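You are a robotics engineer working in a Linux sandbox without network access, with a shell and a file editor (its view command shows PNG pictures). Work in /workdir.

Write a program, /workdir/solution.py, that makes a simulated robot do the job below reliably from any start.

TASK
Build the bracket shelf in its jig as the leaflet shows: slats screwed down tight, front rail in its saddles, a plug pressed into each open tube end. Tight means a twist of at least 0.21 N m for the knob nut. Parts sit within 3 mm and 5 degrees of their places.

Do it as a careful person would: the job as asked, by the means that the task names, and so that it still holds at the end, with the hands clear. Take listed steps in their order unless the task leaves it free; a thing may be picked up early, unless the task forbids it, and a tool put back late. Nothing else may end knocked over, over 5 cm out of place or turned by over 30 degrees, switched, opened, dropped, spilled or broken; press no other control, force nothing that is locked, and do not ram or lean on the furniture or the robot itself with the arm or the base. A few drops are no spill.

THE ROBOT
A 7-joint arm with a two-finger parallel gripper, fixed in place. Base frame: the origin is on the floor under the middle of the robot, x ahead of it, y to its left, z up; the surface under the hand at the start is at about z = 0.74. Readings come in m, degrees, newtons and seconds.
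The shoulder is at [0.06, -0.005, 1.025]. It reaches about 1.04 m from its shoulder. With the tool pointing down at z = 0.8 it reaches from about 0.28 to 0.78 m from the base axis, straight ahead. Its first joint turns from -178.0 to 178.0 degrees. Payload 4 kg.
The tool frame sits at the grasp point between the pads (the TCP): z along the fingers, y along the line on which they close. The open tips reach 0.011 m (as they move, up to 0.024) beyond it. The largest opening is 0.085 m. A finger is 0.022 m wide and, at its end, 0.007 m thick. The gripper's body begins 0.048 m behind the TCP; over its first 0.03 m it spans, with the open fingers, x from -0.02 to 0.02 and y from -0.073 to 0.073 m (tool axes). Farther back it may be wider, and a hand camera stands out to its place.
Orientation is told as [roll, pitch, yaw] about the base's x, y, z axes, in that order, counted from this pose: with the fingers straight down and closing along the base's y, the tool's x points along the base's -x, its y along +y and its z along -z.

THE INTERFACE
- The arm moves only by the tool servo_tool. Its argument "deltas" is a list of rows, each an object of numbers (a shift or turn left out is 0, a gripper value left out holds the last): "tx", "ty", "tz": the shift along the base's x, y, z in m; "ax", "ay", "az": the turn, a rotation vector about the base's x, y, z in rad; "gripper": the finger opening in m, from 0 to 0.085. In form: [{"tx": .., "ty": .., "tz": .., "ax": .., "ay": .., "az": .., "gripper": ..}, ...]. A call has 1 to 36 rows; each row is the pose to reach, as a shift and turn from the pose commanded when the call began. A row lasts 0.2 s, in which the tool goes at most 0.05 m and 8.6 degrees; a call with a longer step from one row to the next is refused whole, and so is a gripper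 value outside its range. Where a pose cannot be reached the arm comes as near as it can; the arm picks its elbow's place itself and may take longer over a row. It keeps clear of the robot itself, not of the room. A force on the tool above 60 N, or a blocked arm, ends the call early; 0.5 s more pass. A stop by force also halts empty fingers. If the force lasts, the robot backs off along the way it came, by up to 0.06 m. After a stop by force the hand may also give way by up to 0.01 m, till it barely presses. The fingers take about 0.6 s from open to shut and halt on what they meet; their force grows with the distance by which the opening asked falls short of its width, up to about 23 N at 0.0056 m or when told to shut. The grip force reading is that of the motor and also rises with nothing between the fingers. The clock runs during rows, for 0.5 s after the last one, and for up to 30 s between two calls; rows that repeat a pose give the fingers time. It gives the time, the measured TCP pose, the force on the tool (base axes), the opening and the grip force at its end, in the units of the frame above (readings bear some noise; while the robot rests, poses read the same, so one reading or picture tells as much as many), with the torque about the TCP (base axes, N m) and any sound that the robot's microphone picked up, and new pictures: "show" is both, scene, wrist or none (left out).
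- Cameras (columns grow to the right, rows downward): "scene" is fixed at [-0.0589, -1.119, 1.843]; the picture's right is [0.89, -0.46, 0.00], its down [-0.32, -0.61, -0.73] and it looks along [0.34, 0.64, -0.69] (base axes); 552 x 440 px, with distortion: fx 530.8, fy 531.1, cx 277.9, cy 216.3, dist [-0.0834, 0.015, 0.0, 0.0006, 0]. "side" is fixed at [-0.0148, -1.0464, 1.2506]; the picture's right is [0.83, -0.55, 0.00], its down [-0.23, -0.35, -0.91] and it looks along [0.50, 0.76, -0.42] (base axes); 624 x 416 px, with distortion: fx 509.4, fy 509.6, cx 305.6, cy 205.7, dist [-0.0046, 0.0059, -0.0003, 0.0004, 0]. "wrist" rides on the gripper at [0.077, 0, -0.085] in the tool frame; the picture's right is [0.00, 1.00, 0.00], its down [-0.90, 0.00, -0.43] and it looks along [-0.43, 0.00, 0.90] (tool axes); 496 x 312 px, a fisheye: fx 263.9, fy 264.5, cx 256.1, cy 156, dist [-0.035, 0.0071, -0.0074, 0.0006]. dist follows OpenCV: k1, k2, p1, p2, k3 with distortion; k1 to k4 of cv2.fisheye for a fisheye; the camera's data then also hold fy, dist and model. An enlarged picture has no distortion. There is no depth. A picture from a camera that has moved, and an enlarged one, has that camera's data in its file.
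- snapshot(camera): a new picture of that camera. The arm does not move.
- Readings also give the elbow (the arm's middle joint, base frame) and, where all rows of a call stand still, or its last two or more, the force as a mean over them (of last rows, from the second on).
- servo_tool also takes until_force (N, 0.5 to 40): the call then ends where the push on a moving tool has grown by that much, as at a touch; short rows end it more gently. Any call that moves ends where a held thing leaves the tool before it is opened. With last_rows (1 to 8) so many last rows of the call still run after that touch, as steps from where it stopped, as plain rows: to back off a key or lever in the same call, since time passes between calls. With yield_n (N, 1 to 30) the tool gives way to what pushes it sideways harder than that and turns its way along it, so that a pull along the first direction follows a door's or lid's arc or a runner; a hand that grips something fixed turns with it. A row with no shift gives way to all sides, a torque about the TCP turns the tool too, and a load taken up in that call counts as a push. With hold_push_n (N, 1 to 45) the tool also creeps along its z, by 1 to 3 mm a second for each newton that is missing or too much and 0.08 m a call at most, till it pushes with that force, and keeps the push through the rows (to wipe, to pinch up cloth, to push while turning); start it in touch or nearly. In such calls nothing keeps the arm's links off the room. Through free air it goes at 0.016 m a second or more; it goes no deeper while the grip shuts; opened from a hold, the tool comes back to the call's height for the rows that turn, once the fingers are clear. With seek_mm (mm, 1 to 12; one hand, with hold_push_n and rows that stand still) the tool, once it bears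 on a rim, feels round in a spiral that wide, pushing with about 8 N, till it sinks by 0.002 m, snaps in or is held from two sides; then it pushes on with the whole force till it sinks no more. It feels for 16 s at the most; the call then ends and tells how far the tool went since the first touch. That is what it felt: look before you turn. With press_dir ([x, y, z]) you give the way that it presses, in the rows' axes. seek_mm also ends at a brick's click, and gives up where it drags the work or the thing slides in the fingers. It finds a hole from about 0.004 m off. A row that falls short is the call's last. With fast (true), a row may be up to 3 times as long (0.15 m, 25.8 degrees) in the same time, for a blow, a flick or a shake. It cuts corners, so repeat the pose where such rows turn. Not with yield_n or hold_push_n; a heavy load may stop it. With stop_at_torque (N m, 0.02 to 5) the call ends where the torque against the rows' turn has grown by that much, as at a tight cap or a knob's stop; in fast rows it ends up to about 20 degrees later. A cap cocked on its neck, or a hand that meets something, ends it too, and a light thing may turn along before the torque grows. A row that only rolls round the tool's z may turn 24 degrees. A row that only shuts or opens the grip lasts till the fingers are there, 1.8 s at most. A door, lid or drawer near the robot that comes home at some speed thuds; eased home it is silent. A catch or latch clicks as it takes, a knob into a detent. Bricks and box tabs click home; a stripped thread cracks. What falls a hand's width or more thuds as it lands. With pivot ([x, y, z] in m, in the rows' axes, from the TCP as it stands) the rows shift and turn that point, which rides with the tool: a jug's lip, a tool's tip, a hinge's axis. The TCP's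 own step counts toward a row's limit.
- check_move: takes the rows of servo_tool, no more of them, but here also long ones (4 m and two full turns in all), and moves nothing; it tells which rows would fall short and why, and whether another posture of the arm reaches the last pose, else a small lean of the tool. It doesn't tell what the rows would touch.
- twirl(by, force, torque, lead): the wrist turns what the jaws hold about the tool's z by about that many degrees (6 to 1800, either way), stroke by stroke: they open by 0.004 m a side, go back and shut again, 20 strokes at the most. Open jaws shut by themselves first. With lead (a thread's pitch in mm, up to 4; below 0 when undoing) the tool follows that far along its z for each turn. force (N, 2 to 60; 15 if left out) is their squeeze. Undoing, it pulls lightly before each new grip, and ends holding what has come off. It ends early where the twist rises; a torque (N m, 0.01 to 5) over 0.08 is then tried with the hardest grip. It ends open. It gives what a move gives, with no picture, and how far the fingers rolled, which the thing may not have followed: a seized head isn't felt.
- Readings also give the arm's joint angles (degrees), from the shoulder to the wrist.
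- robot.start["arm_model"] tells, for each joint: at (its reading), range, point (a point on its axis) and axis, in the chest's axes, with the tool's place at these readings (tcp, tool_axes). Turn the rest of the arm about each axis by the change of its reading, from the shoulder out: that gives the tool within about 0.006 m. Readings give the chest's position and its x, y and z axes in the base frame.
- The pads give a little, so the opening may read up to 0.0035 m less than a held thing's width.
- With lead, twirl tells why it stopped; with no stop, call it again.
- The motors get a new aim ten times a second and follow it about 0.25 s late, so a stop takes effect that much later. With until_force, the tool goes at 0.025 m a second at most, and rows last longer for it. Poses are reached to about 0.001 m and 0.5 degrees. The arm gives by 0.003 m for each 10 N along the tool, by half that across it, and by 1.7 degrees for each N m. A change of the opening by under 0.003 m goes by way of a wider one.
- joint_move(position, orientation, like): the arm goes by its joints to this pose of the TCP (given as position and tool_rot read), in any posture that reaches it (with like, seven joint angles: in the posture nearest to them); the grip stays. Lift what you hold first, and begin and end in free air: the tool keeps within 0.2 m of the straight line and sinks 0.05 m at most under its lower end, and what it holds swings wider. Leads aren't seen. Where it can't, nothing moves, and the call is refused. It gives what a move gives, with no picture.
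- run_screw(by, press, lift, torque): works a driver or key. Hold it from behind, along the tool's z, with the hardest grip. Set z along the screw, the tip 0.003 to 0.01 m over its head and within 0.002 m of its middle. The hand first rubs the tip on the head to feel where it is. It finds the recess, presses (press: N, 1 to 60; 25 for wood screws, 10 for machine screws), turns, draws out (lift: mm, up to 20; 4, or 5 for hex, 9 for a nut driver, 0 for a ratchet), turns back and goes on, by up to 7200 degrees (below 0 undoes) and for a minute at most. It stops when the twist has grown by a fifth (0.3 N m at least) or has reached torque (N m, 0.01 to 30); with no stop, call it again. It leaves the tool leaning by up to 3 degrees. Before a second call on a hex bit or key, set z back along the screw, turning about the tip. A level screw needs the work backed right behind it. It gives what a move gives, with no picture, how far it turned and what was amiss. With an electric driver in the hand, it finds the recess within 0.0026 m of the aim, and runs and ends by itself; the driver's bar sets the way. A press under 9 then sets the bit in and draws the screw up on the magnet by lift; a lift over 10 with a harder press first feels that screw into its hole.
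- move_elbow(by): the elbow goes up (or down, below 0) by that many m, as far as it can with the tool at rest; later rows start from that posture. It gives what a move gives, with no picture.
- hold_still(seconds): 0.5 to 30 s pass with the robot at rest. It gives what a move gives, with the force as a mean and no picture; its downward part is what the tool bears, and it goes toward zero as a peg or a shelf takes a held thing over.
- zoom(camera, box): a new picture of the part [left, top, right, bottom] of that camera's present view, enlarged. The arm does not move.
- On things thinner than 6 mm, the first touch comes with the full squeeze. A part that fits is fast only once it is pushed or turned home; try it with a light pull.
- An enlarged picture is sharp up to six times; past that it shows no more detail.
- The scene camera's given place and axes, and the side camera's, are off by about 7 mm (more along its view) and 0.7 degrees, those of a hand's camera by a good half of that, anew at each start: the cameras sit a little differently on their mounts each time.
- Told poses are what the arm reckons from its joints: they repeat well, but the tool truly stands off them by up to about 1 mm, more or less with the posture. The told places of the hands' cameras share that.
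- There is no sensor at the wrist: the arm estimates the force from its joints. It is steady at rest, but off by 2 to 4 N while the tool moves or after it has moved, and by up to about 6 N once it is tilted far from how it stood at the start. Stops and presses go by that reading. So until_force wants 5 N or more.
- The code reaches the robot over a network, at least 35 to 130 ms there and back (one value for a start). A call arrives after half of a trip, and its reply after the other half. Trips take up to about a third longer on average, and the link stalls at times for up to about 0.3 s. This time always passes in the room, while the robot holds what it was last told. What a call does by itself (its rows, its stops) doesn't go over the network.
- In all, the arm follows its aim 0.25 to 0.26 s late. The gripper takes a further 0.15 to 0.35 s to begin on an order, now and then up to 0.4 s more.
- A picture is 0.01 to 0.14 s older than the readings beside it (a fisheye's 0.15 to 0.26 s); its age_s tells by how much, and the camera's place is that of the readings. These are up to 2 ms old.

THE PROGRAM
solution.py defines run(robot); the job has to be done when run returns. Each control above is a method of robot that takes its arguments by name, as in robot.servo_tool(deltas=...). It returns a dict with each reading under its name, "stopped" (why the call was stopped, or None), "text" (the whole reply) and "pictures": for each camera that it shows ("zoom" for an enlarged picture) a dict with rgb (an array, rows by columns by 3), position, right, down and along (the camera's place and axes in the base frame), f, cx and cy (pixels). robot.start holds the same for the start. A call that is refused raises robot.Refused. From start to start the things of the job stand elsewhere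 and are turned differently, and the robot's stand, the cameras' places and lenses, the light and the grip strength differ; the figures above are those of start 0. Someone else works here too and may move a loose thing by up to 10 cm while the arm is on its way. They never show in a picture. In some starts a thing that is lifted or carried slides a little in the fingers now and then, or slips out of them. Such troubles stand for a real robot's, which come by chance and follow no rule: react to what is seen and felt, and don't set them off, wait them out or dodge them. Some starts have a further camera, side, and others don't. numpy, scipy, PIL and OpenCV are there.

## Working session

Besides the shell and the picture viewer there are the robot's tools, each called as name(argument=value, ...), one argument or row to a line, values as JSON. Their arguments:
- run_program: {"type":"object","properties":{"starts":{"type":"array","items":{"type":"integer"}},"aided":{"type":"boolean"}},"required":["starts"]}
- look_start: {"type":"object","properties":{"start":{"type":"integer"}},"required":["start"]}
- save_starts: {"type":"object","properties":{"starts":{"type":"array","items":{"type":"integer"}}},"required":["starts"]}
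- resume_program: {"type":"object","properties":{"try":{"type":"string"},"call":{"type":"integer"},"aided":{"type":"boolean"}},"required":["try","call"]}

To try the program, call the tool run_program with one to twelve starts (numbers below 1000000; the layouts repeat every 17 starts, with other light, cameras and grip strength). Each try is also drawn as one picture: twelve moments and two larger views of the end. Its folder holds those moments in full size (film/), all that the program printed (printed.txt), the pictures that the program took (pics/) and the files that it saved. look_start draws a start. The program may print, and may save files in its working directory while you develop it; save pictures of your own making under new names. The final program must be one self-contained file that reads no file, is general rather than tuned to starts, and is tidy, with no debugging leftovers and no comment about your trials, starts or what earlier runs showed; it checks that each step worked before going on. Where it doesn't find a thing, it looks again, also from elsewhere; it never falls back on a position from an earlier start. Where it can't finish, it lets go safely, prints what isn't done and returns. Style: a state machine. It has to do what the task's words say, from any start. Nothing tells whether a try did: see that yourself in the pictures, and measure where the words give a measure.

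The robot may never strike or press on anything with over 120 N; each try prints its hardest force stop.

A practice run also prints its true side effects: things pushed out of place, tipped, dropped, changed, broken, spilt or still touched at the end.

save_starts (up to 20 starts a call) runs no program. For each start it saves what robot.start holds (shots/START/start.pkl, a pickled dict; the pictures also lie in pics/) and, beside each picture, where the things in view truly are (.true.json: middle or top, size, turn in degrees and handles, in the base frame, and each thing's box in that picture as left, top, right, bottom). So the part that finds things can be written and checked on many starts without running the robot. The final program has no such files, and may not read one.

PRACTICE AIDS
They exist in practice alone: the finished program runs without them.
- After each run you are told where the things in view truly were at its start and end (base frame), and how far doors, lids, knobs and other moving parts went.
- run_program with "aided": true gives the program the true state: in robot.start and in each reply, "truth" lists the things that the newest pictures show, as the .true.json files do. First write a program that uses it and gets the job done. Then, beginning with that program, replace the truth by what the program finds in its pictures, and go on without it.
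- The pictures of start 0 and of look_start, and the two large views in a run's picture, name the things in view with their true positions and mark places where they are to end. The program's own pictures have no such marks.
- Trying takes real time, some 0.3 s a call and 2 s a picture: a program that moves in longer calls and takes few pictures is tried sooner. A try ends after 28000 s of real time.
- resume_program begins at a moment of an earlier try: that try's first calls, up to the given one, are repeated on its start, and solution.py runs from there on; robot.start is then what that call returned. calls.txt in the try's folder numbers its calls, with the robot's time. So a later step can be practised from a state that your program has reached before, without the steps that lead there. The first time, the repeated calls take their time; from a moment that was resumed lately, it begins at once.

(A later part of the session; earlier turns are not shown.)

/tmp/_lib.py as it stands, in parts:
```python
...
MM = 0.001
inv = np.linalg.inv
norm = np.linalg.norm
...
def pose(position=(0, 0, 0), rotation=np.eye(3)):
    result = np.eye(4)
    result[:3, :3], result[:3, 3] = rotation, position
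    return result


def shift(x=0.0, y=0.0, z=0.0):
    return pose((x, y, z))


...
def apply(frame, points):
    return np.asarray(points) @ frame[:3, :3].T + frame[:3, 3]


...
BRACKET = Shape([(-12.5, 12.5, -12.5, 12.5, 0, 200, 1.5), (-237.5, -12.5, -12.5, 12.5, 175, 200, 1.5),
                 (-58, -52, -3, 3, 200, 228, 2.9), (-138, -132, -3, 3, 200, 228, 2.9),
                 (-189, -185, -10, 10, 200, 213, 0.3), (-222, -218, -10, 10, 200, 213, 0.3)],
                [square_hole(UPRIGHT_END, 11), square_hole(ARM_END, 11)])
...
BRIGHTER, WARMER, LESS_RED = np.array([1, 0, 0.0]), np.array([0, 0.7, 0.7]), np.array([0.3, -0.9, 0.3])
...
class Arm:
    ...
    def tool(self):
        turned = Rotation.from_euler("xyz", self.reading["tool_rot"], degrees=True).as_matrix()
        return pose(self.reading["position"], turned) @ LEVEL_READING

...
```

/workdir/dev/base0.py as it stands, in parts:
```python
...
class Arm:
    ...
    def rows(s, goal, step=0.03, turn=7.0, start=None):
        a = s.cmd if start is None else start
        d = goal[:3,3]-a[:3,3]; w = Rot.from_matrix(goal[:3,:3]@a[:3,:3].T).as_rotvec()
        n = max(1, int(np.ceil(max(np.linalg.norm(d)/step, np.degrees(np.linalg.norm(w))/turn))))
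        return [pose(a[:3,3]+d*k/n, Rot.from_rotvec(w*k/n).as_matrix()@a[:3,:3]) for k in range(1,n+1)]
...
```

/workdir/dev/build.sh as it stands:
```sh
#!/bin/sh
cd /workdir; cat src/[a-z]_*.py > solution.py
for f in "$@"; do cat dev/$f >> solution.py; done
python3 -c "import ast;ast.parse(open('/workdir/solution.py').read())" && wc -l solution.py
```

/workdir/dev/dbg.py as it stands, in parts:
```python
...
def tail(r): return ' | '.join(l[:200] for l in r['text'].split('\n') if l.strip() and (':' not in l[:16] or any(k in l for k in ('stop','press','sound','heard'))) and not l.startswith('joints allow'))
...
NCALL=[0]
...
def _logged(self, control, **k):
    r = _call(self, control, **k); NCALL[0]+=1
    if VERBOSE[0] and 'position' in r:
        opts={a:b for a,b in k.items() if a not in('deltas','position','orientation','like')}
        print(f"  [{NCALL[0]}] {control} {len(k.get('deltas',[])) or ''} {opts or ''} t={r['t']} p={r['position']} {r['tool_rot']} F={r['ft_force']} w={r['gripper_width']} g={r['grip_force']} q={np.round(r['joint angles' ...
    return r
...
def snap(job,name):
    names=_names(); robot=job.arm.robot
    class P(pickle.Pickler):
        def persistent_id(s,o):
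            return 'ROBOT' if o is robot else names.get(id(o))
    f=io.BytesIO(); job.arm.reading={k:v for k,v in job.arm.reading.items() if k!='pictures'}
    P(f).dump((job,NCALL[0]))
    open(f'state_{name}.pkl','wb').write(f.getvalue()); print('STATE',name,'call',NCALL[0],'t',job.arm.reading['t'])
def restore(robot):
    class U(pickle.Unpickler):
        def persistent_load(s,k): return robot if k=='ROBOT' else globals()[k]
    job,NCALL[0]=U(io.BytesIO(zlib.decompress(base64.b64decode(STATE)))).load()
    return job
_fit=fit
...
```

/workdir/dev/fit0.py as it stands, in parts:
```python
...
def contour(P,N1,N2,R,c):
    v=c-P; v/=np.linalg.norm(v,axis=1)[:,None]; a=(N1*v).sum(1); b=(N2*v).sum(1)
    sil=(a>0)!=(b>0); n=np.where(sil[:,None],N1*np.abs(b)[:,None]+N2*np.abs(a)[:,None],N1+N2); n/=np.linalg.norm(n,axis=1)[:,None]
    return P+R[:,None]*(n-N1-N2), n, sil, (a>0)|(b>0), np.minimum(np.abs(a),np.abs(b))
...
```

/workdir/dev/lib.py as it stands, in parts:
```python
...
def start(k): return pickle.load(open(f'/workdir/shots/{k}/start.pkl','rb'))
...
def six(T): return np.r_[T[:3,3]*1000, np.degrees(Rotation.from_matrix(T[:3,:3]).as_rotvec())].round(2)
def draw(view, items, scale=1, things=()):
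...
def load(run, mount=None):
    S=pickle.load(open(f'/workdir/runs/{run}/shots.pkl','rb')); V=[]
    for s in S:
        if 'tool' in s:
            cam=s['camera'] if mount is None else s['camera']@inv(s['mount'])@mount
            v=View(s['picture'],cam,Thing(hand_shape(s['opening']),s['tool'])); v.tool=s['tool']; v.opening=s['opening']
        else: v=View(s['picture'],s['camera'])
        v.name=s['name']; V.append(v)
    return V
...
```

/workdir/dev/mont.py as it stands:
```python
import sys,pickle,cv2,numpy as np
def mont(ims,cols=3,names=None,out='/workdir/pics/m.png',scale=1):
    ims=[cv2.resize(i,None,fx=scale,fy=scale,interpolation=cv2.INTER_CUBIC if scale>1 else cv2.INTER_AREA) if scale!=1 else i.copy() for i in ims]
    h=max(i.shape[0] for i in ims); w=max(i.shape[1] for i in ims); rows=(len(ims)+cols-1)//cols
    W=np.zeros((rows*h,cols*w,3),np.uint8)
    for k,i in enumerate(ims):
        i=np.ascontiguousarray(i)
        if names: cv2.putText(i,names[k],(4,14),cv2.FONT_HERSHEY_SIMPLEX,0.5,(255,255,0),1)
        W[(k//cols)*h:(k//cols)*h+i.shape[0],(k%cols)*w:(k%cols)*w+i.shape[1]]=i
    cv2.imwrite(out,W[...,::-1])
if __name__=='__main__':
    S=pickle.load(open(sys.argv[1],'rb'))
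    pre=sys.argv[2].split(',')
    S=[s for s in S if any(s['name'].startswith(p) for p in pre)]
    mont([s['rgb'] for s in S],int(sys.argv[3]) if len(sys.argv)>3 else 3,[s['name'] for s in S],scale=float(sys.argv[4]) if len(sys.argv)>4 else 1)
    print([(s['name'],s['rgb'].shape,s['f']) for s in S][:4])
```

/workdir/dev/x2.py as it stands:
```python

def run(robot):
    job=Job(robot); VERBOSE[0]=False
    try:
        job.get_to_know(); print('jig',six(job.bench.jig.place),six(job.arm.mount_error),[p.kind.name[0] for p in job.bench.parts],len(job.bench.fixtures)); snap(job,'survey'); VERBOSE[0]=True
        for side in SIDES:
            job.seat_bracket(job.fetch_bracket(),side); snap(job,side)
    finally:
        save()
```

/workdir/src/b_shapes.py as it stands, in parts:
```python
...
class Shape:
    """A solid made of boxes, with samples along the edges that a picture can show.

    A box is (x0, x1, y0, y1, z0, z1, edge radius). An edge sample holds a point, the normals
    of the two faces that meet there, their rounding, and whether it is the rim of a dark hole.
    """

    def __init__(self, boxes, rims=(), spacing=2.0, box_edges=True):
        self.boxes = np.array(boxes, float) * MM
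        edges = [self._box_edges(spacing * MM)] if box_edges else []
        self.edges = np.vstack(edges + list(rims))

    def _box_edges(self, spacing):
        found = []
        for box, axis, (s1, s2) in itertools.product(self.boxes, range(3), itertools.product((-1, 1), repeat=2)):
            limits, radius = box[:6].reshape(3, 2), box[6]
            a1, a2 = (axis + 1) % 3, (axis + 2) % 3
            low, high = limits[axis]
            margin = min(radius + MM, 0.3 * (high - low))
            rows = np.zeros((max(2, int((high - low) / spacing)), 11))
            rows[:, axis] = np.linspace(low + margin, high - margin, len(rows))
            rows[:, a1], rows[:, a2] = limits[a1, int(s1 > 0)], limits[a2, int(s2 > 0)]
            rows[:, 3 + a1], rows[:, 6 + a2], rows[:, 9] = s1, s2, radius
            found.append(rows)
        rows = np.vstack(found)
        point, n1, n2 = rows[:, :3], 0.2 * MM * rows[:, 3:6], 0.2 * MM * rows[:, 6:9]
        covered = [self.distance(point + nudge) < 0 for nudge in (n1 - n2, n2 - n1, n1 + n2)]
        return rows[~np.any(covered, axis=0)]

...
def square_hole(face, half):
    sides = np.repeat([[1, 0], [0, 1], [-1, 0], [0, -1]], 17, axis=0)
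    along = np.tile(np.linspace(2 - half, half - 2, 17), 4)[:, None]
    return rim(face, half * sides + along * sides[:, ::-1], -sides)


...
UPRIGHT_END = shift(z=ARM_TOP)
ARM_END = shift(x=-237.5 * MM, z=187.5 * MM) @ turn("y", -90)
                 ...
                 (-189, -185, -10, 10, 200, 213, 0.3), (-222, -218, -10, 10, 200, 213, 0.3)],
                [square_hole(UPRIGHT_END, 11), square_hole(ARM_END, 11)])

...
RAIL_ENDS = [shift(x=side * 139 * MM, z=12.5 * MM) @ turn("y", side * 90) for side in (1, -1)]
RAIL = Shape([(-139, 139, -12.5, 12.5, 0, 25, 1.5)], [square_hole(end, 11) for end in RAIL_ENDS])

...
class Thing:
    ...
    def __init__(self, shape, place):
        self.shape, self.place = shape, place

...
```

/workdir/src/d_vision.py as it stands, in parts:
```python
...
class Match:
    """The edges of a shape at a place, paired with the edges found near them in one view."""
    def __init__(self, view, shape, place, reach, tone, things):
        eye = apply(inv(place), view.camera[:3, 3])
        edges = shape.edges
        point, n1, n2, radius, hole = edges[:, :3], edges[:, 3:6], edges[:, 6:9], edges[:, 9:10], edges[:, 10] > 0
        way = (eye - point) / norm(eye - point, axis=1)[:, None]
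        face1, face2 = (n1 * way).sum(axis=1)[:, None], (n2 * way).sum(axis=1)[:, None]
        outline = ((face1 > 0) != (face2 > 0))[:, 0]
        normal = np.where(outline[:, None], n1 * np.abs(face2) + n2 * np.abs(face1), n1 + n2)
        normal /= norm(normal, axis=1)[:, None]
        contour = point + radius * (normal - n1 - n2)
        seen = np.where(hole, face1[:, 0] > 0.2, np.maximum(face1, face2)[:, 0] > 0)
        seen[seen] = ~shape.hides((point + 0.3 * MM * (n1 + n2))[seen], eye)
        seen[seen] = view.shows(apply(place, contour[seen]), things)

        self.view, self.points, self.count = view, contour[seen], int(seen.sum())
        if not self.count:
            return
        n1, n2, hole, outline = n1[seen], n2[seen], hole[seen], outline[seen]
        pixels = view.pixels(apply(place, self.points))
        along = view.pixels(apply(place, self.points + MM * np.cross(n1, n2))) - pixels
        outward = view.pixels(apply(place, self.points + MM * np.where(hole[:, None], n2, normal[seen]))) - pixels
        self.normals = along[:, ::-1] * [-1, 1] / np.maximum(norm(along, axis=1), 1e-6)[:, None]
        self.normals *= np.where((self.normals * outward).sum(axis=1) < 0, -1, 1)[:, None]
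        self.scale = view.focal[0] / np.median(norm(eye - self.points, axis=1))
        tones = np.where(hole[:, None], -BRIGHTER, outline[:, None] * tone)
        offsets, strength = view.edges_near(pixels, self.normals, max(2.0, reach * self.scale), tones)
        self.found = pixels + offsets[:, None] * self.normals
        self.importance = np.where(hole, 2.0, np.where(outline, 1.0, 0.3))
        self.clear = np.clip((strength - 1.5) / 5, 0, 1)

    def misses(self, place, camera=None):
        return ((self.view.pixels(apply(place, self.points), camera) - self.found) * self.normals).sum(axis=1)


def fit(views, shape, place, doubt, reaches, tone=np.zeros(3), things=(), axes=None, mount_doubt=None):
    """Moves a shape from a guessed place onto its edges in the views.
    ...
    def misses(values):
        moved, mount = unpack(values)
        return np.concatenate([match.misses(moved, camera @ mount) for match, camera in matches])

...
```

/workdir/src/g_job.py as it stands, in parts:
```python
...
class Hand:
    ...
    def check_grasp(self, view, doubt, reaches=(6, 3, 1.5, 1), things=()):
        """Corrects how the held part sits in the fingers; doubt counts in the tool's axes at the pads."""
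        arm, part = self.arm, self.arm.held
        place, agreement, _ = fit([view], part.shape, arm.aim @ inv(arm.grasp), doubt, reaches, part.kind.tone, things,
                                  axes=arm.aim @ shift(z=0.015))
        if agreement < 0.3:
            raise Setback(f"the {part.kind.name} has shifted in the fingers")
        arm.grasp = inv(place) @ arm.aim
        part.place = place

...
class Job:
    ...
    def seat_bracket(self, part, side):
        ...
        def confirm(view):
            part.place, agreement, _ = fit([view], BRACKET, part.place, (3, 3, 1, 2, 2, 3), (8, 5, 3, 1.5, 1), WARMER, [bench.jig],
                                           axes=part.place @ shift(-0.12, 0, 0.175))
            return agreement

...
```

View /workdir/pics/m.png

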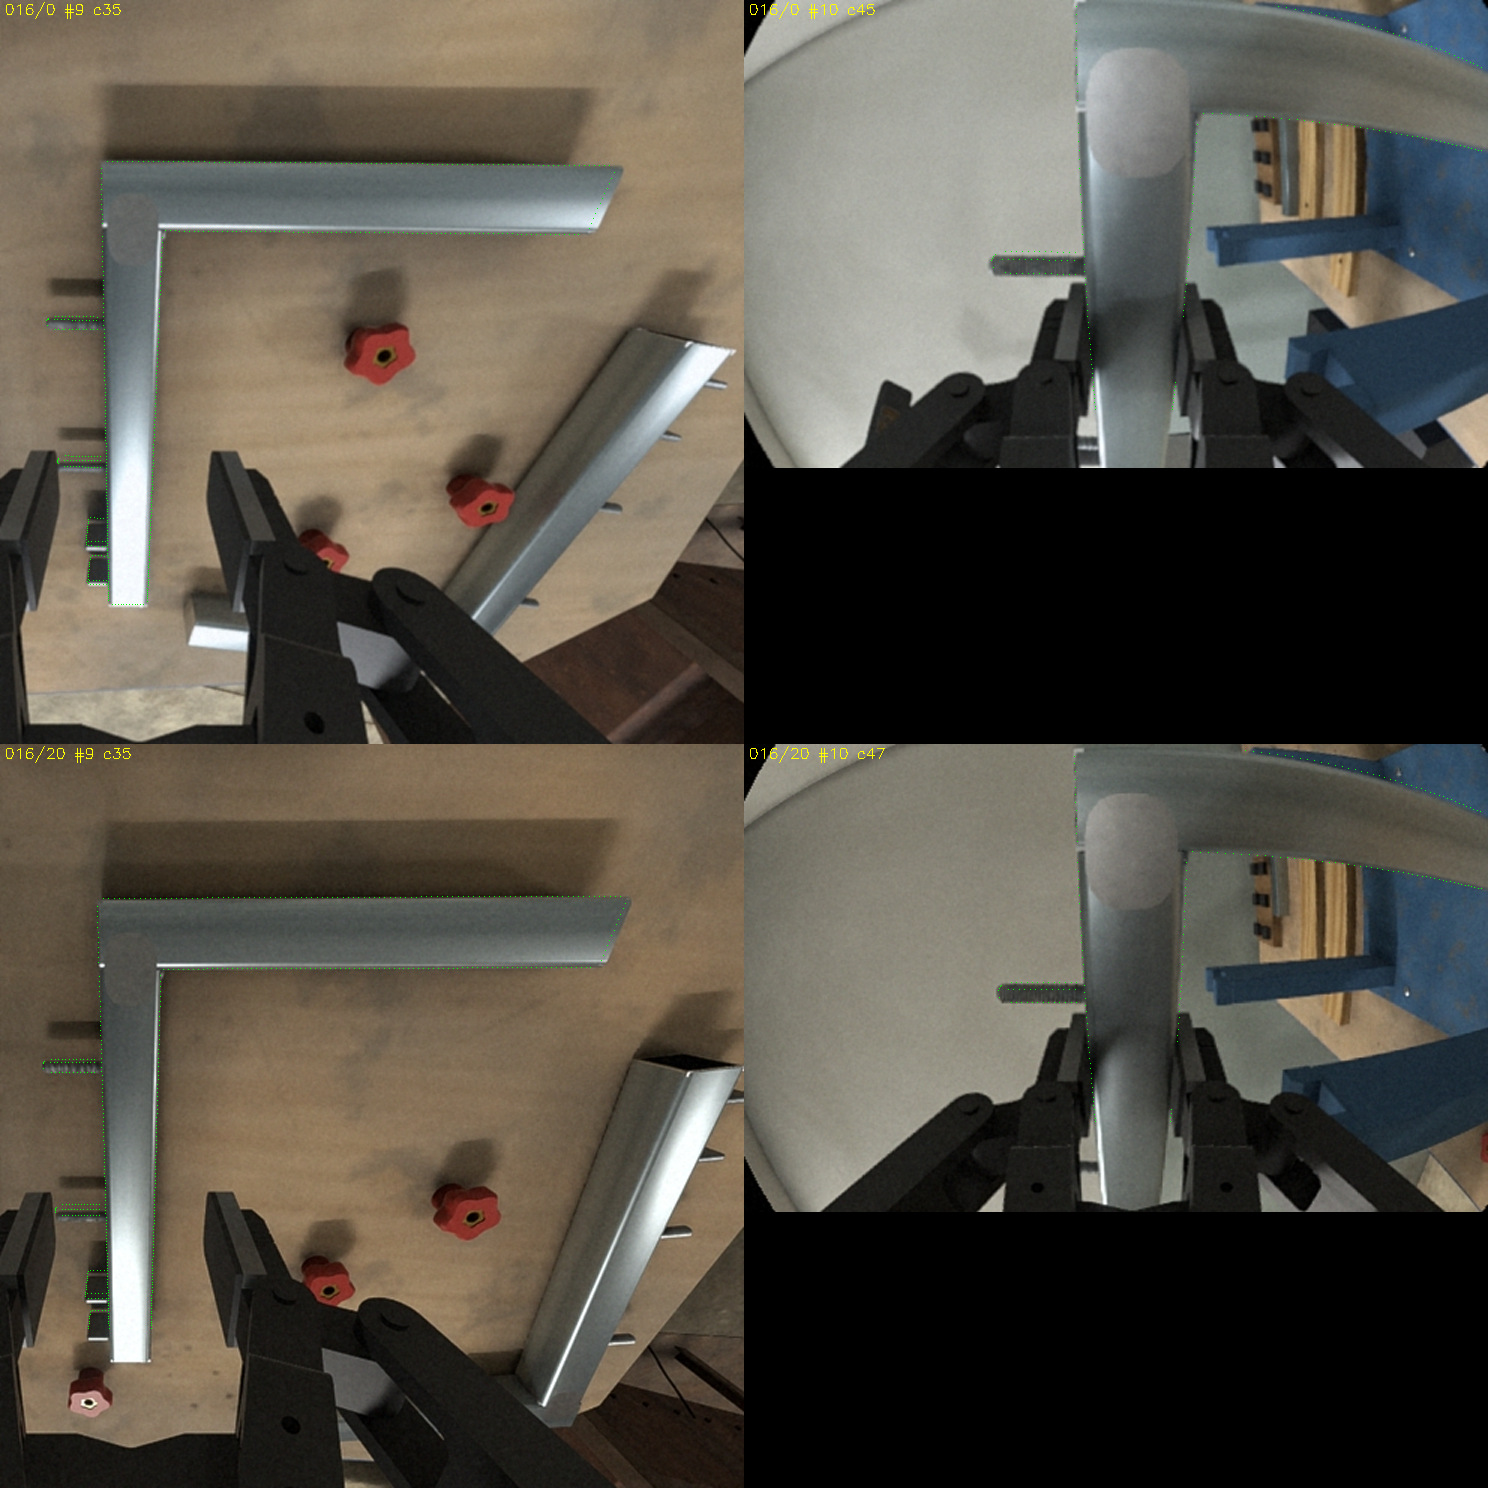

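```bash
cd /workdir; python3 - <<'EOF'
p='/workdir/src/g_job.py'; s=open(p).read()
s=s.replace('''doubt, reaches, part.kind.tone, things,
                                  axes=arm.aim @ shift(z=0.015))''','''doubt, reaches, things=things,
                                  axes=arm.aim @ shift(z=0.015))''')
s=s.replace("(8, 5, 3, 1.5, 1), WARMER, [bench.jig],","(8, 5, 3, 1.5, 1), things=[bench.jig],")
open(p,'w').write(s)
p='/workdir/dev/dbg.py'; s=open(p).read()
s=s.replace('''    job,NCALL[0]=U(io.BytesIO(zlib.decompress(base64.b64decode(STATE)))).load()
    return job''','''    jobs=[U(io.BytesIO(zlib.decompress(base64.b64decode(s)))).load() for s in STATE]
    job,NCALL[0]=min(jobs,key=lambda j:abs(j[0].arm.reading['t']-robot.start.get('t',0))+100*norm(np.array(j[0].arm.reading['position'])-robot.start.get('position',0)))
    return job''')
s=s.replace("P(f).dump((job,NCALL[0]))","job.arm.lens=dict(job.arm.lens,rgb=job.arm.lens['rgb']*0); P(f).dump((job,NCALL[0]))")
s=s.replace('''f"  [{NCALL[0]}] {control} {len(k.get('deltas',[])) or ''} {opts or ''} t={r['t']} p={r['position']} {r['tool_rot']} F={r['ft_force']} w={r['gripper_width']} g={r['grip_force']} q={np.round(r['joint angles']).astype(int).tolist()}", tail(r))''',
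'''f"  [{NCALL[0]}] {control[:5]} {len(k.get('deltas',[])) or ''} {opts or ''} t={r['t']} p={np.round(np.array(r['position'])*1000,1).tolist()} F={r['ft_force']} w={r['gripper_width']*1000:.1f}".replace(', ',' '), tail(r))''')
open(p,'w').write(s)
EOF
cat > dev/res.py <<'EOF'
import sys,base64,zlib,re
out=[]
for a in sys.argv[1:]:
    run,name=a.split(':')
    out.append(base64.b64encode(zlib.compress(open(f'/workdir/runs/{run}/state_{name}.pkl','rb').read())).decode())
    print(run,[l.strip() for l in open(f'/workdir/runs/{run}/printed.txt') if l.startswith(f'STATE {name} ')])
open('/workdir/dev/state.py','w').write(f"\nSTATE={out!r}\n")
EOF
dev/build.sh dbg.py x2.py
```

```text
1162 solution.py
```

run_program(
  starts=[0,20],
)

```text
start 0: the program ran to its end; ended at 174 s after 125 calls; force stops 0; side effects: none; picture: runs/017_start0/film.png
truly, at the start (base frame, m): shelf bracket middle [0.448, -0.417, 0.752], turned 170.0 degrees; shelf bracket middle [0.38, -0.51, 0.752], turned 159.0 degrees; pine slat middle [0.396, 0.097, 0.747], turned -2.0 degrees; pine slat middle [0.446, 0.203, 0.747], turned -5.0 degrees; front rail middle [0.446, 0.283, 0.752], turned -1.0 degrees; knob nut middle [0.258, -0.121, 0.75], turned 43.0 degrees; knob nut middle [0.489, -0.468, 0.75], turned -84.0 degrees; knob nut middle [0.354, -0.455, 0.75], turned -56.0 degrees; knob nut middle [0.39, -0.541, 0.75], turned -108.0 degrees; tube plug middle [0.338, 0.426, 0.758], turned -90.0 degrees; tube plug middle [0.338, 0.37, 0.758], turned -90.0 degrees; tube plug middle [0.398, 0.426, 0.758], turned -90.0 degrees; tube plug middle [0.398, 0.37, 0.758], turned -90.0 degrees; tube plug middle [0.458, 0.426, 0.758], turned -90.0 degrees; tube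 plug middle [0.458, 0.37, 0.758], turned -90.0 degrees
truly, at the end (base frame, m): shelf bracket middle [0.405, 0.008, 0.866], turned -90.0 degrees; shelf bracket middle [0.405, -0.212, 0.866], turned -90.0 degrees; pine slat middle [0.396, 0.097, 0.747], turned -2.0 degrees; pine slat middle [0.446, 0.203, 0.747], turned -5.0 degrees; front rail middle [0.446, 0.283, 0.752], turned -1.0 degrees; knob nut middle [0.258, -0.121, 0.75], turned 43.0 degrees; knob nut middle [0.489, -0.468, 0.75], turned -84.0 degrees; knob nut middle [0.354, -0.455, 0.75], turned -56.0 degrees; knob nut middle [0.39, -0.541, 0.75], turned -108.0 degrees; tube plug middle [0.338, 0.426, 0.758], turned -90.0 degrees; tube plug middle [0.338, 0.37, 0.758], turned -90.0 degrees; tube plug middle [0.398, 0.426, 0.758], turned -90.0 degrees; tube plug middle [0.398, 0.37, 0.758], turned -90.0 degrees; tube plug middle [0.458, 0.426, 0.758], turned -90.0 degrees; tube plug middle [0.458, 0.37, 0.758], turned -90.0 degrees; shelf leaflet middle [0.758, -0.455, 0.873], turned -82.0 degrees
-5.4] w=24.8 
  [96] servo 4 {'until_force': 10} t=140.1 p=[389.7 -234.4 946.9] F=[-1.2 -2.6 -2.9] w=24.8 stopped in row 4: the force on the tool changed by as much as was asked; the commanded pose now lies on the row's line, as far along as the tool got
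  [97] servo 1  t=141.3 p=[389.3 -235.1 947.1] F=[-1.8 -3.7 1.3] w=49.6 
  [98] servo 4  t=142.7 p=[376.4 -283.5 947.0] F=[-1.1 -3.1 0.6] w=49.6 
  [99] servo 4  t=144.0 p=[376.3 -283.6 1047.0] F=[-2.2 -6.0 -0.9] w=49.6 
  [100] servo 1  t=145.2 p=[376.3 -283.5 1047.1] F=[-2.0 -5.7 -0.9] w=60.8 
  [101] joint   t=146.9 p=[375.5 -266.2 1125.9] F=[-0.6 -3.0 -0.1] w=60.8 
  [102] joint   t=150.6 p=[382.2 -211.9 1163.1] F=[0.2 1.7 0.3] w=60.8 
  [103] joint   t=152.0 p=[401.7 -223.9 1051.2] F=[-0.1 0.6 1.2] w=60.8 
  [104] servo 1  t=152.8 p=[401.6 -223.9 1051.2] F=[0.2 0.9 1.2] w=60.8 
  fit BRACKET [-1.61  0.44 -1.81 -0.07  2.83  0.47] 0.87
  [106] servo 3  t=154.1 p=[397.9 -221.7 992.0] F=[-0.4 3.1 -0.3] w=60.8 
  [107] servo 8 {'until_force': 10} t=156.3 p=[393.4 -221.1 957.2] F=[-1.4 0.7 1.5] w=60.8 
  [108] servo 2  t=157.2 p=[393.5 -221.1 957.6] F=[-1.0 0.8 2.0] w=60.8 
  [109] servo 2  t=158.2 p=[392.9 -220.6 957.3] F=[-0.1 2.2 1.8] w=60.8 
  [110] servo 2  t=159.2 p=[393.8 -221.0 957.3] F=[0.4 2.4 0.6] w=60.8 
  [111] servo 1  t=160.5 p=[393.8 -221.0 957.7] F=[0.7 2.8 0.5] w=24.8 
  [112] servo 5  t=162.1 p=[393.4 -221.1 1007.6] F=[-1.5 0.8 -5.7] w=24.8 
  [113] servo 3  t=163.3 p=[418.6 -212.4 1004.1] F=[-0.8 1.5 -5.9] w=24.8 
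  [114] servo 1  t=164.0 p=[418.3 -212.4 1004.3] F=[-1.0 1.9 -5.4] w=24.8 
  fit BRACKET [ 0.32 -0.24 -1.37 -0.03  1.79  0.11] 0.91
  [116] servo 1  t=164.9 p=[428.5 -212.6 986.6] F=[-0.2 2.5 -6.0] w=24.8 
  [117] servo 3  t=166.1 p=[441.4 -212.5 985.0] F=[-0.1 0.4 -4.6] w=24.8 
  [118] servo 2  t=167.0 p=[441.5 -212.6 984.9] F=[-0.2 1.0 -4.7] w=24.8 
  [119] servo 2  t=168.0 p=[441.3 -212.7 984.9] F=[-0.2 1.1 -4.6] w=24.8 
  [120] servo 4 {'until_force': 15} t=169.4 p=[440.8 -212.3 966.5] F=[0.6 1.3 -5.4] w=24.8 
  [121] servo 4 {'until_force': 15} t=170.7 p=[442.9 -212.7 951.6] F=[-3.2 -0.1 -2.2] w=24.8 
  [122] servo 1  t=171.9 p=[443.3 -212.6 950.8] F=[-1.9 -0.2 0.2] w=44.8 
  [123] servo 6  t=173.7 p=[446.2 -213.0 1041.4] F=[-0.4 1.5 1.2] w=44.8 
  [124] servo 1  t=174.4 p=[445.8 -212.8 1040.8] F=[-0.7 1.4 1.4] w=44.8 
  fit BRACKET [-2.78 -0.7  -0.79  0.51  3.71  0.05] 0.88
seated [-14.36   1.01  -8.18   0.51   3.71   0.05] 0.8828782067898974
STATE right call 125 t 174.4

start 20: the program crashed; ended at 56 s after 37 calls; force stops 0; side effects: shelf bracket0 is still touched; picture: runs/017_start20/film.png
truly, at the start (base frame, m): shelf bracket middle [0.242, -0.547, 0.752], turned 134.0 degrees; shelf bracket middle [0.105, -0.592, 0.752], turned 28.0 degrees; pine slat middle [0.577, -0.14, 0.747], turned -48.0 degrees; pine slat middle [0.65, -0.09, 0.747], turned -47.0 degrees; front rail middle [0.798, -0.07, 0.752], turned -47.0 degrees; knob nut middle [0.18, -0.36, 0.75], turned -120.0 degrees; knob nut middle [0.161, -0.531, 0.75], turned -120.0 degrees; knob nut middle [0.256, -0.261, 0.75], turned -88.0 degrees; knob nut middle [0.156, -0.613, 0.75], turned -122.0 degrees; tube plug middle [0.752, 0.133, 0.758], turned -135.0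 degrees; tube plug middle [0.713, 0.093, 0.758], turned -135.0 degrees; tube plug middle [0.795, 0.09, 0.758], turned -135.0 degrees; tube plug middle [0.755, 0.051, 0.758], turned -135.0 degrees; tube plug middle [0.837, 0.048, 0.758], turned -135.0 degrees; tube plug middle [0.798, 0.008, 0.758], turned -135.0 degrees
truly, at the end (base frame, m): shelf bracket middle [0.239, -0.616, 0.752], turned 86.0 degrees; shelf bracket middle [0.105, -0.592, 0.752], turned 28.0 degrees; pine slat middle [0.577, -0.14, 0.747], turned -48.0 degrees; pine slat middle [0.65, -0.09, 0.747], turned -47.0 degrees; front rail middle [0.798, -0.07, 0.752], turned -47.0 degrees; knob nut middle [0.18, -0.36, 0.75], turned -120.0 degrees; knob nut middle [0.161, -0.531, 0.75], turned -120.0 degrees; knob nut middle [0.256, -0.261, 0.75], turned -88.0 degrees; knob nut middle [0.156, -0.613, 0.75], turned -122.0 degrees; tube plug middle [0.752, 0.133, 0.758], turned -135.0 degrees; tube plug middle [0.713, 0.093, 0.758], turned -135.0 degrees; tube plug middle [0.795, 0.09, 0.758], turned -135.0 degrees; tube plug middle [0.755, 0.051, 0.758], turned -135.0 degrees; tube plug middle [0.837, 0.048, 0.758], turned -135.0 degrees; tube plug middle [0.798, 0.008, 0.758], turned -135.0 degrees; shelf leaflet middle [0.411, -0.796, 0.873], turned -128.0 degrees
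jig [ 506.14 -367.7   739.58   -0.01    0.07  -45.01] [-0.12  3.02 -3.15 -0.12 -0.27  0.2 ] ['b', 'b', 's', 's', 'r', 'k', 'k', 'k', 'k', 'p', 'p', 'p', 'p', 'p', 'p'] 10
STATE survey call 30 t 41.8
  [31] servo 1  t=49.1 p=[529.5 -308.9 1024.7] F=[-1.1 1.7 0.5] w=45.2 
  [32] joint   t=50.7 p=[445.4 -434.7 1026.4] F=[0.1 1.4 0.5] w=45.2 
  [33] joint   t=52.1 p=[316.9 -515.8 866.0] F=[-0.1 0.7 2.2] w=45.2 
  [34] servo 1  t=52.8 p=[317.1 -515.5 865.9] F=[0.0 0.5 1.3] w=45.2 
  fit BRACKET [-0.58  0.12 -0.56  0.   -0.   -0.17] 0.67
  [36] servo 3  t=54.0 p=[317.3 -515.6 799.9] F=[-1.5 1.1 0.3] w=45.2 
  [37] servo 8 {'until_force': 10} t=56.2 p=[317.6 -515.1 776.9] F=[0.0 1.0 1.4] w=45.2 stopped in row 8: the force on the tool changed by as much as was asked; the commanded pose now lies on the row's line, as far along as the tool got
Traceback (most recent call last):
  File "solution.py", line 1160, in run
    job.seat_bracket(job.fetch_bracket(),side); snap(job,side)
                     ~~~~~~~~~~~~~~~~~^^
  File "solution.py", line 1060, in fetch_bracket
    self.hand.pick(part, [(grasp, bench.cost([raised(rest @ grasp, 0.06), rest @ grasp])) for grasp in grasps], 0.045, 0.025, hover=0.1)
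    ~~~~~~~~~~~~~~^^^^^^^^^^^^^^^^^^^^^^^^^^^^^^^^^^^^^^^^^^^^^^^^^^^^^^^^^^^^^^^^^^^^^^^^^^^^^^^^^^^^^^^^^^^^^^^^^^^^^^^^^^^^^^^^^^^^^^
  File "solution.py", line 1006, in pick
    raise Setback(f"the fingers met something beside the {part.kind.name}")
<run_path>.Setback: the fingers met something beside the bracket
```

```bash
cd /workdir; grep -E "fit|seated" runs/017_start0/printed.txt; cat > dev/t8.py <<'EOF'
exec(open('/workdir/dev/lib.py').read())
S=pickle.load(open('/workdir/runs/017_start0/shots.pkl','rb')); V=load('017_start0')
n,p,p0=S[-1]['fits'][0]
mont([draw(V[-1],[(BRACKET,p0)],2.2)[:,250:850],draw(V[-1],[(BRACKET,p)],2.2)[:,250:850],draw(V[-1],[],2.2)[:,250:850]],3)
EOF
python3 dev/t8.py
```

```text
  fit BRACKET [-0.91 -0.06 -0.15 -0.    0.   -0.08] 0.78
  fit BRACKET [-0.17  0.28 -0.96  0.43 -1.69 -0.09] 0.93
  fit BRACKET [-0.83  0.45 -1.82 -0.09  3.04 -1.36] 0.88
  fit BRACKET [-0.02 -0.35 -1.   -0.02  2.15 -0.03] 0.88
  fit BRACKET [-2.92 -0.02 -0.83  0.99  3.7  -0.13] 0.86
seated [-14.47   2.83  -8.2    0.99   3.7   -0.13] 0.8593654015450428
  fit BRACKET [ 0.4   0.64  0.12 -0.   -0.   -0.08] 0.75
  fit BRACKET [ 0.2   0.08 -0.27  0.34 -1.72  0.2 ] 0.93
  fit BRACKET [-1.61  0.44 -1.81 -0.07  2.83  0.47] 0.87
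  fit BRACKET [ 0.32 -0.24 -1.37 -0.03  1.79  0.11] 0.91
  fit BRACKET [-2.78 -0.7  -0.79  0.51  3.71  0.05] 0.88
seated [-14.36   1.01  -8.18   0.51   3.71   0.05] 0.8828782067898974
```

View /workdir/pics/m.png

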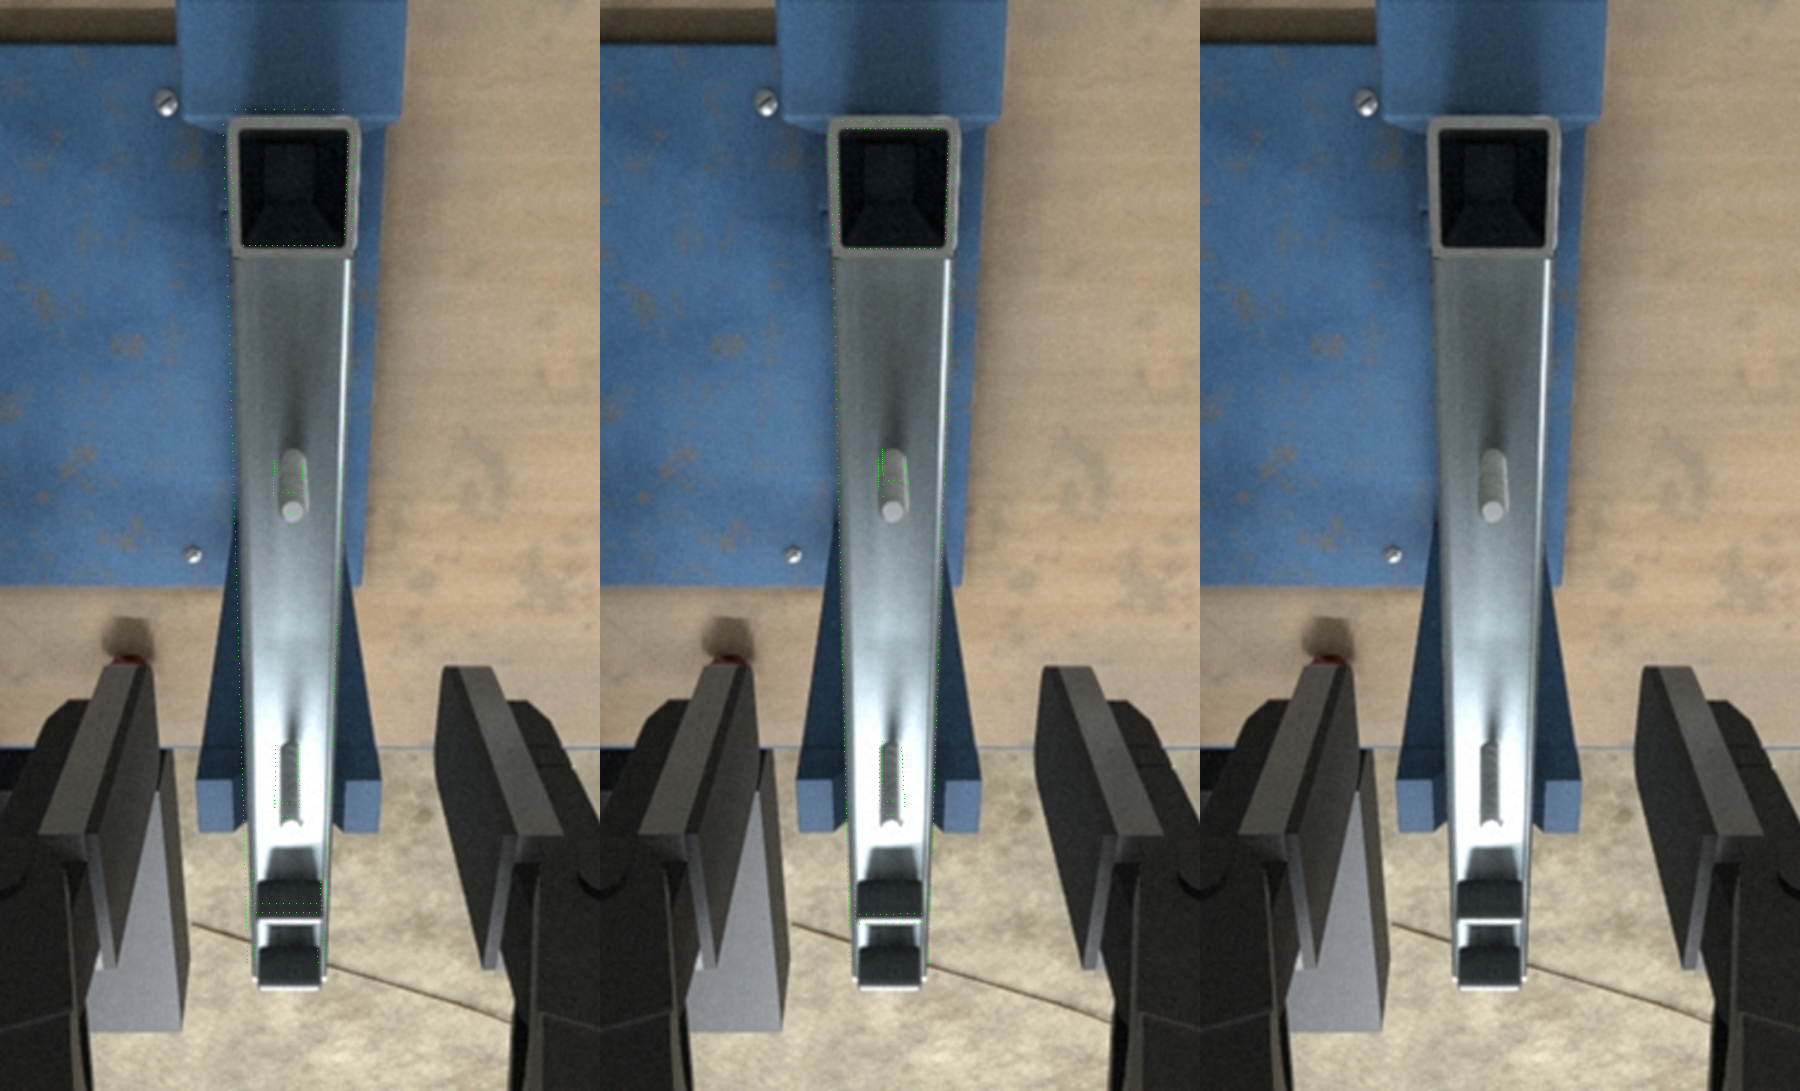

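```bash
cd /workdir; cat >> dev/lib.py <<'EOF'
def edge_report(items, shape, reach=2.5, tone=np.zeros(3), least=8):
    """items: (view, place). Prints per straight edge the median outward miss in mm."""
    groups={}
    for vi,(view,place) in enumerate(items):
        m=Match(view,shape,place,reach*MM,tone,())
        if m.count<5: continue
        from scipy.spatial import cKDTree
        e=shape.edges[m.index]
        d=norm(view.camera[:3,3]-apply(place,m.points),axis=1)
        miss=-m.misses(place)/view.focal[0]*d*1000
        for row,x,c,imp in zip(e,miss,m.clear,m.importance):
            if c<0.8 or imp<0.9: continue
            ax=np.abs(np.cross(row[3:6],row[6:9]))
            key=tuple('-' if ax[i]>0.99 else f'{row[i]*1000:.1f}' for i in range(3)) if ax.max()>0.99 and np.abs(row[3:9]).sum()<2.01 else ('round',f'{row[0]*100:.0f}' if abs(row[0])>0.03 else '',f'{row[2]*1000:.0f}')
            groups.setdefault(key+('hole' if row[10] else '',),{}).setdefault(vi,[]).append(x)
    for k,g in sorted(groups.items()):
        if sum(map(len,g.values()))>=least: print(' '.join(f'{x:>7}' for x in k),' '.join(f'{vi}:{np.median(v):+.2f}' for vi,v in g.items() if len(v)>1))
EOF
python3 - <<'EOF'
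p='/workdir/src/d_vision.py'; s=open(p).read()
s=s.replace("self.view, self.points, self.count = view, contour[seen], int(seen.sum())","self.view, self.points, self.count, self.index = view, contour[seen], int(seen.sum()), seen")
open(p,'w').write(s)
p='/workdir/src/b_shapes.py'; s=open(p).read()
s=s.replace('''    A box is (x0, x1, y0, y1, z0, z1, edge radius). An edge sample holds a point, the normals
    of the two faces that meet there, their rounding, and whether it is the rim of a dark hole.
''','''    A box is (x0, x1, y0, y1, z0, z1, edge radius); bars are rounded only along their length.
    An edge sample holds a point, the normals of the two faces that meet there, their rounding,
    and whether it is the rim of a dark hole.
''')
s=s.replace('''    def __init__(self, boxes, rims=(), spacing=2.0, box_edges=True):
        self.boxes = np.array(boxes, float) * MM
        edges = [self._box_edges(spacing * MM)] if box_edges else []''','''    def __init__(self, boxes, rims=(), spacing=2.0, box_edges=True, bars=False):
        self.boxes = np.array(boxes, float) * MM
        edges = [self._box_edges(spacing * MM, bars)] if box_edges else []''')
s=s.replace("def _box_edges(self, spacing):","def _box_edges(self, spacing, bars):")
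s=s.replace('''            rows[:, 3 + a1], rows[:, 6 + a2], rows[:, 9] = s1, s2, radius
''','''            rows[:, 3 + a1], rows[:, 6 + a2] = s1, s2
            rows[:, 9] = 0 if bars and axis != np.ptp(limits, axis=1).argmax() else radius
''')
s=s.replace("[square_hole(UPRIGHT_END, 11), square_hole(ARM_END, 11)])","[square_hole(UPRIGHT_END, 10.5), square_hole(ARM_END, 10.5)], bars=True)")
s=s.replace("[square_hole(end, 11) for end in RAIL_ENDS])","[square_hole(end, 10.5) for end in RAIL_ENDS], bars=True)")
open(p,'w').write(s)
EOF
cat > dev/t8.py <<'EOF'
exec(open('/workdir/dev/lib.py').read())
items=[]
for run,idx in (('017_start0',[9,14]),('017_start20',[9]),('016_start0',[9])):
    S=pickle.load(open(f'/workdir/runs/{run}/shots.pkl','rb')); V=load(run)
    for i in idx:
        n,p,p0=S[i]['fits'][0]
        p,ag,_=fit([V[i]],BRACKET,p,(2,2,0.7,0,0,2),(2,1.2,1),WARMER,axes=pose(apply(p,[-0.1,0,0.15]))); items.append((V[i],p)); print(ag)
edge_report(items,BRACKET,least=4)
S=pickle.load(open(f'/workdir/runs/017_start0/shots.pkl','rb')); V=load('017_start0'); items=[]
for i in (13,18):
    n,p,p0=S[i]['fits'][0]
    print(six(inv(p0)@fit([V[i]],BRACKET,p0,(2,2,1,1,2,2),(3,2,1.2,1),axes=p0@shift(-0.12,0,0.175))[0]))
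    p,ag,_=fit([V[i]],BRACKET,p0,(2,2,0.7,0,0,2),(3,2,1.2,1)); items.append((V[i],p)); print(ag,six(inv(p0)@p))
edge_report(items,BRACKET,least=4)
EOF
python3 dev/t8.py
```

```text
0.7971589091040565
0.7525009779450268
0.673989785177458
0.7800585493246155
      -   -10.0   213.0         0:+0.86 1:+0.67 2:+0.46 3:+1.16
      -   -12.5     0.0         0:+3.67 1:+0.54 2:+2.66 3:+3.73
      -   -12.5   175.0         0:-0.98 1:-0.28 2:-0.61 3:-1.03
      -   -12.5   200.0         0:-2.29 1:-0.37 2:-2.23 3:-2.12
      -    -3.0   228.0         0:+0.05 1:+0.36 2:+0.11 3:-0.07
  -12.5   -12.5       -         0:-1.31 1:-0.40 2:-1.14 3:-1.17
 -132.0       -   228.0         0:+1.07 1:+0.95 2:+0.87 3:+0.72
 -132.0     3.0       -         0:-3.48 1:-3.38 3:-3.62
 -138.0    -3.0       -         0:+0.10 1:+1.58 2:+1.08 3:+0.35
 -185.0       -   213.0         0:+0.31 1:+0.31 2:+0.13 3:+0.31
 -185.0    10.0       -         0:-1.55 1:-3.32 2:-2.09 3:-1.81
 -189.0   -10.0       -         0:+0.08 1:+0.68 2:+0.97 3:+0.66
 -218.0       -   213.0         0:+0.75 1:+0.75 2:+0.58 3:+0.72
 -218.0    10.0       -         0:+3.86 1:-1.44 2:+0.53 3:+3.45
 -222.0   -10.0       -         0:-2.01 1:+0.02 3:-1.54
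 -237.5   -12.5       -         0:+1.11 1:+0.18 3:+1.38
  -52.0       -   228.0         0:-1.13 1:-1.44 2:-1.32 3:-1.16
  -52.0     3.0       -         0:-0.41 1:-1.03 2:-0.89 3:-0.66
  -58.0    -3.0       -         0:-0.14 1:-0.07 2:+0.26 3:+0.08
   12.5   -12.5       -         0:+0.32 1:-0.23 2:-0.24 3:+0.26
[-2.24  1.6  -1.58  0.65  0.27 -0.04]
0.9139396174917627 [-1.28 -0.68 -0.94 -0.    0.   -0.04]
[-4.13  0.29 -1.77  0.31  0.84  0.1 ]
0.9172010539528266 [-1.21 -0.81 -0.71  0.    0.    0.09]
      -   -10.0   213.0         0:-0.41 1:-0.84
      -   -10.5   200.0    hole 0:+0.07 1:+0.08
      -   -12.5   200.0         0:-0.40 1:-0.64
      -    -3.0   228.0         0:-0.82 1:-1.16
      -    10.0   213.0         0:-0.90 1:+1.80
      -    10.5   200.0    hole 0:+0.13 1:+0.11
      -    12.5   200.0         0:-0.12 1:-0.13
      -     3.0   228.0         0:-0.50 1:-0.28
  -10.5       -   200.0    hole 0:+0.05 1:+0.07
 -132.0    -3.0       -         0:-1.08 1:-1.13
 -132.0     3.0       -         0:-0.43 1:-0.29
 -138.0       -   228.0         0:-0.12 1:-0.58
 -185.0   -10.0       -         0:-0.84 1:-0.75
 -185.0    10.0       -         0:-0.96 1:+0.19
 -189.0       -   213.0         0:+1.92 1:+1.61
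 -218.0   -10.0       -         0:-0.48 1:-0.59
 -218.0    10.0       -         0:-1.12 1:-0.56
  -52.0    -3.0       -         0:+0.36 1:+0.26
  -52.0     3.0       -         1:+0.01
  -58.0       -   228.0         0:-0.30 1:-0.23
   10.5       -   200.0    hole 0:+0.12 1:+0.12
   12.5       -   200.0         0:+0.15 1:+0.10
```

```bash
cd /workdir; cat > dev/t8.py <<'EOF'
exec(open('/workdir/dev/lib.py').read())
S=pickle.load(open(f'/workdir/runs/017_start0/shots.pkl','rb')); V=load('017_start0'); ims=[]
for i in (10,11,12,15,16,17):
    n,p,p0=S[i]['fits'][0]; ax=p0@shift(-0.12,0,0.175) if i in (11,16) else V[i].tool@shift(z=0.015)
    q,ag,_=fit([V[i]],BRACKET,p0,(3,3,1,2,2,3) if i in (11,16) else (3,0.3,2,0.3,3,0.3),(8,5,3,1.5,1),axes=ax)
    print(i,six(inv(ax)@q@inv(p0)@ax),round(ag,2),'old',six(inv(ax)@p@inv(p0)@ax),'world pitch',six(q)[3:])
    ims.append(draw(V[i],[(BRACKET,q)],1.5))
mont([ims[1][:,150:650],ims[2][:,150:650],ims[0]],3)
EOF
python3 dev/t8.py
```

```text
10 [-0.22  0.32 -1.12  0.15 -1.97 -0.07] 0.91 old [-0.17  0.28 -0.96  0.43 -1.69 -0.09] world pitch [  0.59   4.89 -10.03]
11 [ 0.13  0.39 -1.38 -0.08  0.15 -1.29] 0.9 old [-0.83  0.45 -1.82 -0.09  3.04 -1.36] world pitch [  0.82   5.43 -13.25]
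12 [ 0.68 -0.29 -1.21 -0.04  4.83 -0.07] 0.93 old [-0.02 -0.35 -1.   -0.02  2.15 -0.03] world pitch [-0.13 -4.68  0.05]
15 [ 0.07  0.19 -0.16  0.11 -1.82  0.1 ] 0.93 old [ 0.2   0.08 -0.27  0.34 -1.72  0.2 ] world pitch [  0.49   5.02 -10.25]
16 [-0.62  0.22 -1.38 -0.42  0.11  0.46] 0.89 old [-1.61  0.44 -1.81 -0.07  2.83  0.47] world pitch [  0.47   5.21 -11.64]
17 [ 0.94 -0.18 -1.   -0.05  4.58  0.03] 0.98 old [ 0.32 -0.24 -1.37 -0.03  1.79  0.11] world pitch [-0.24 -4.72  0.21]
```

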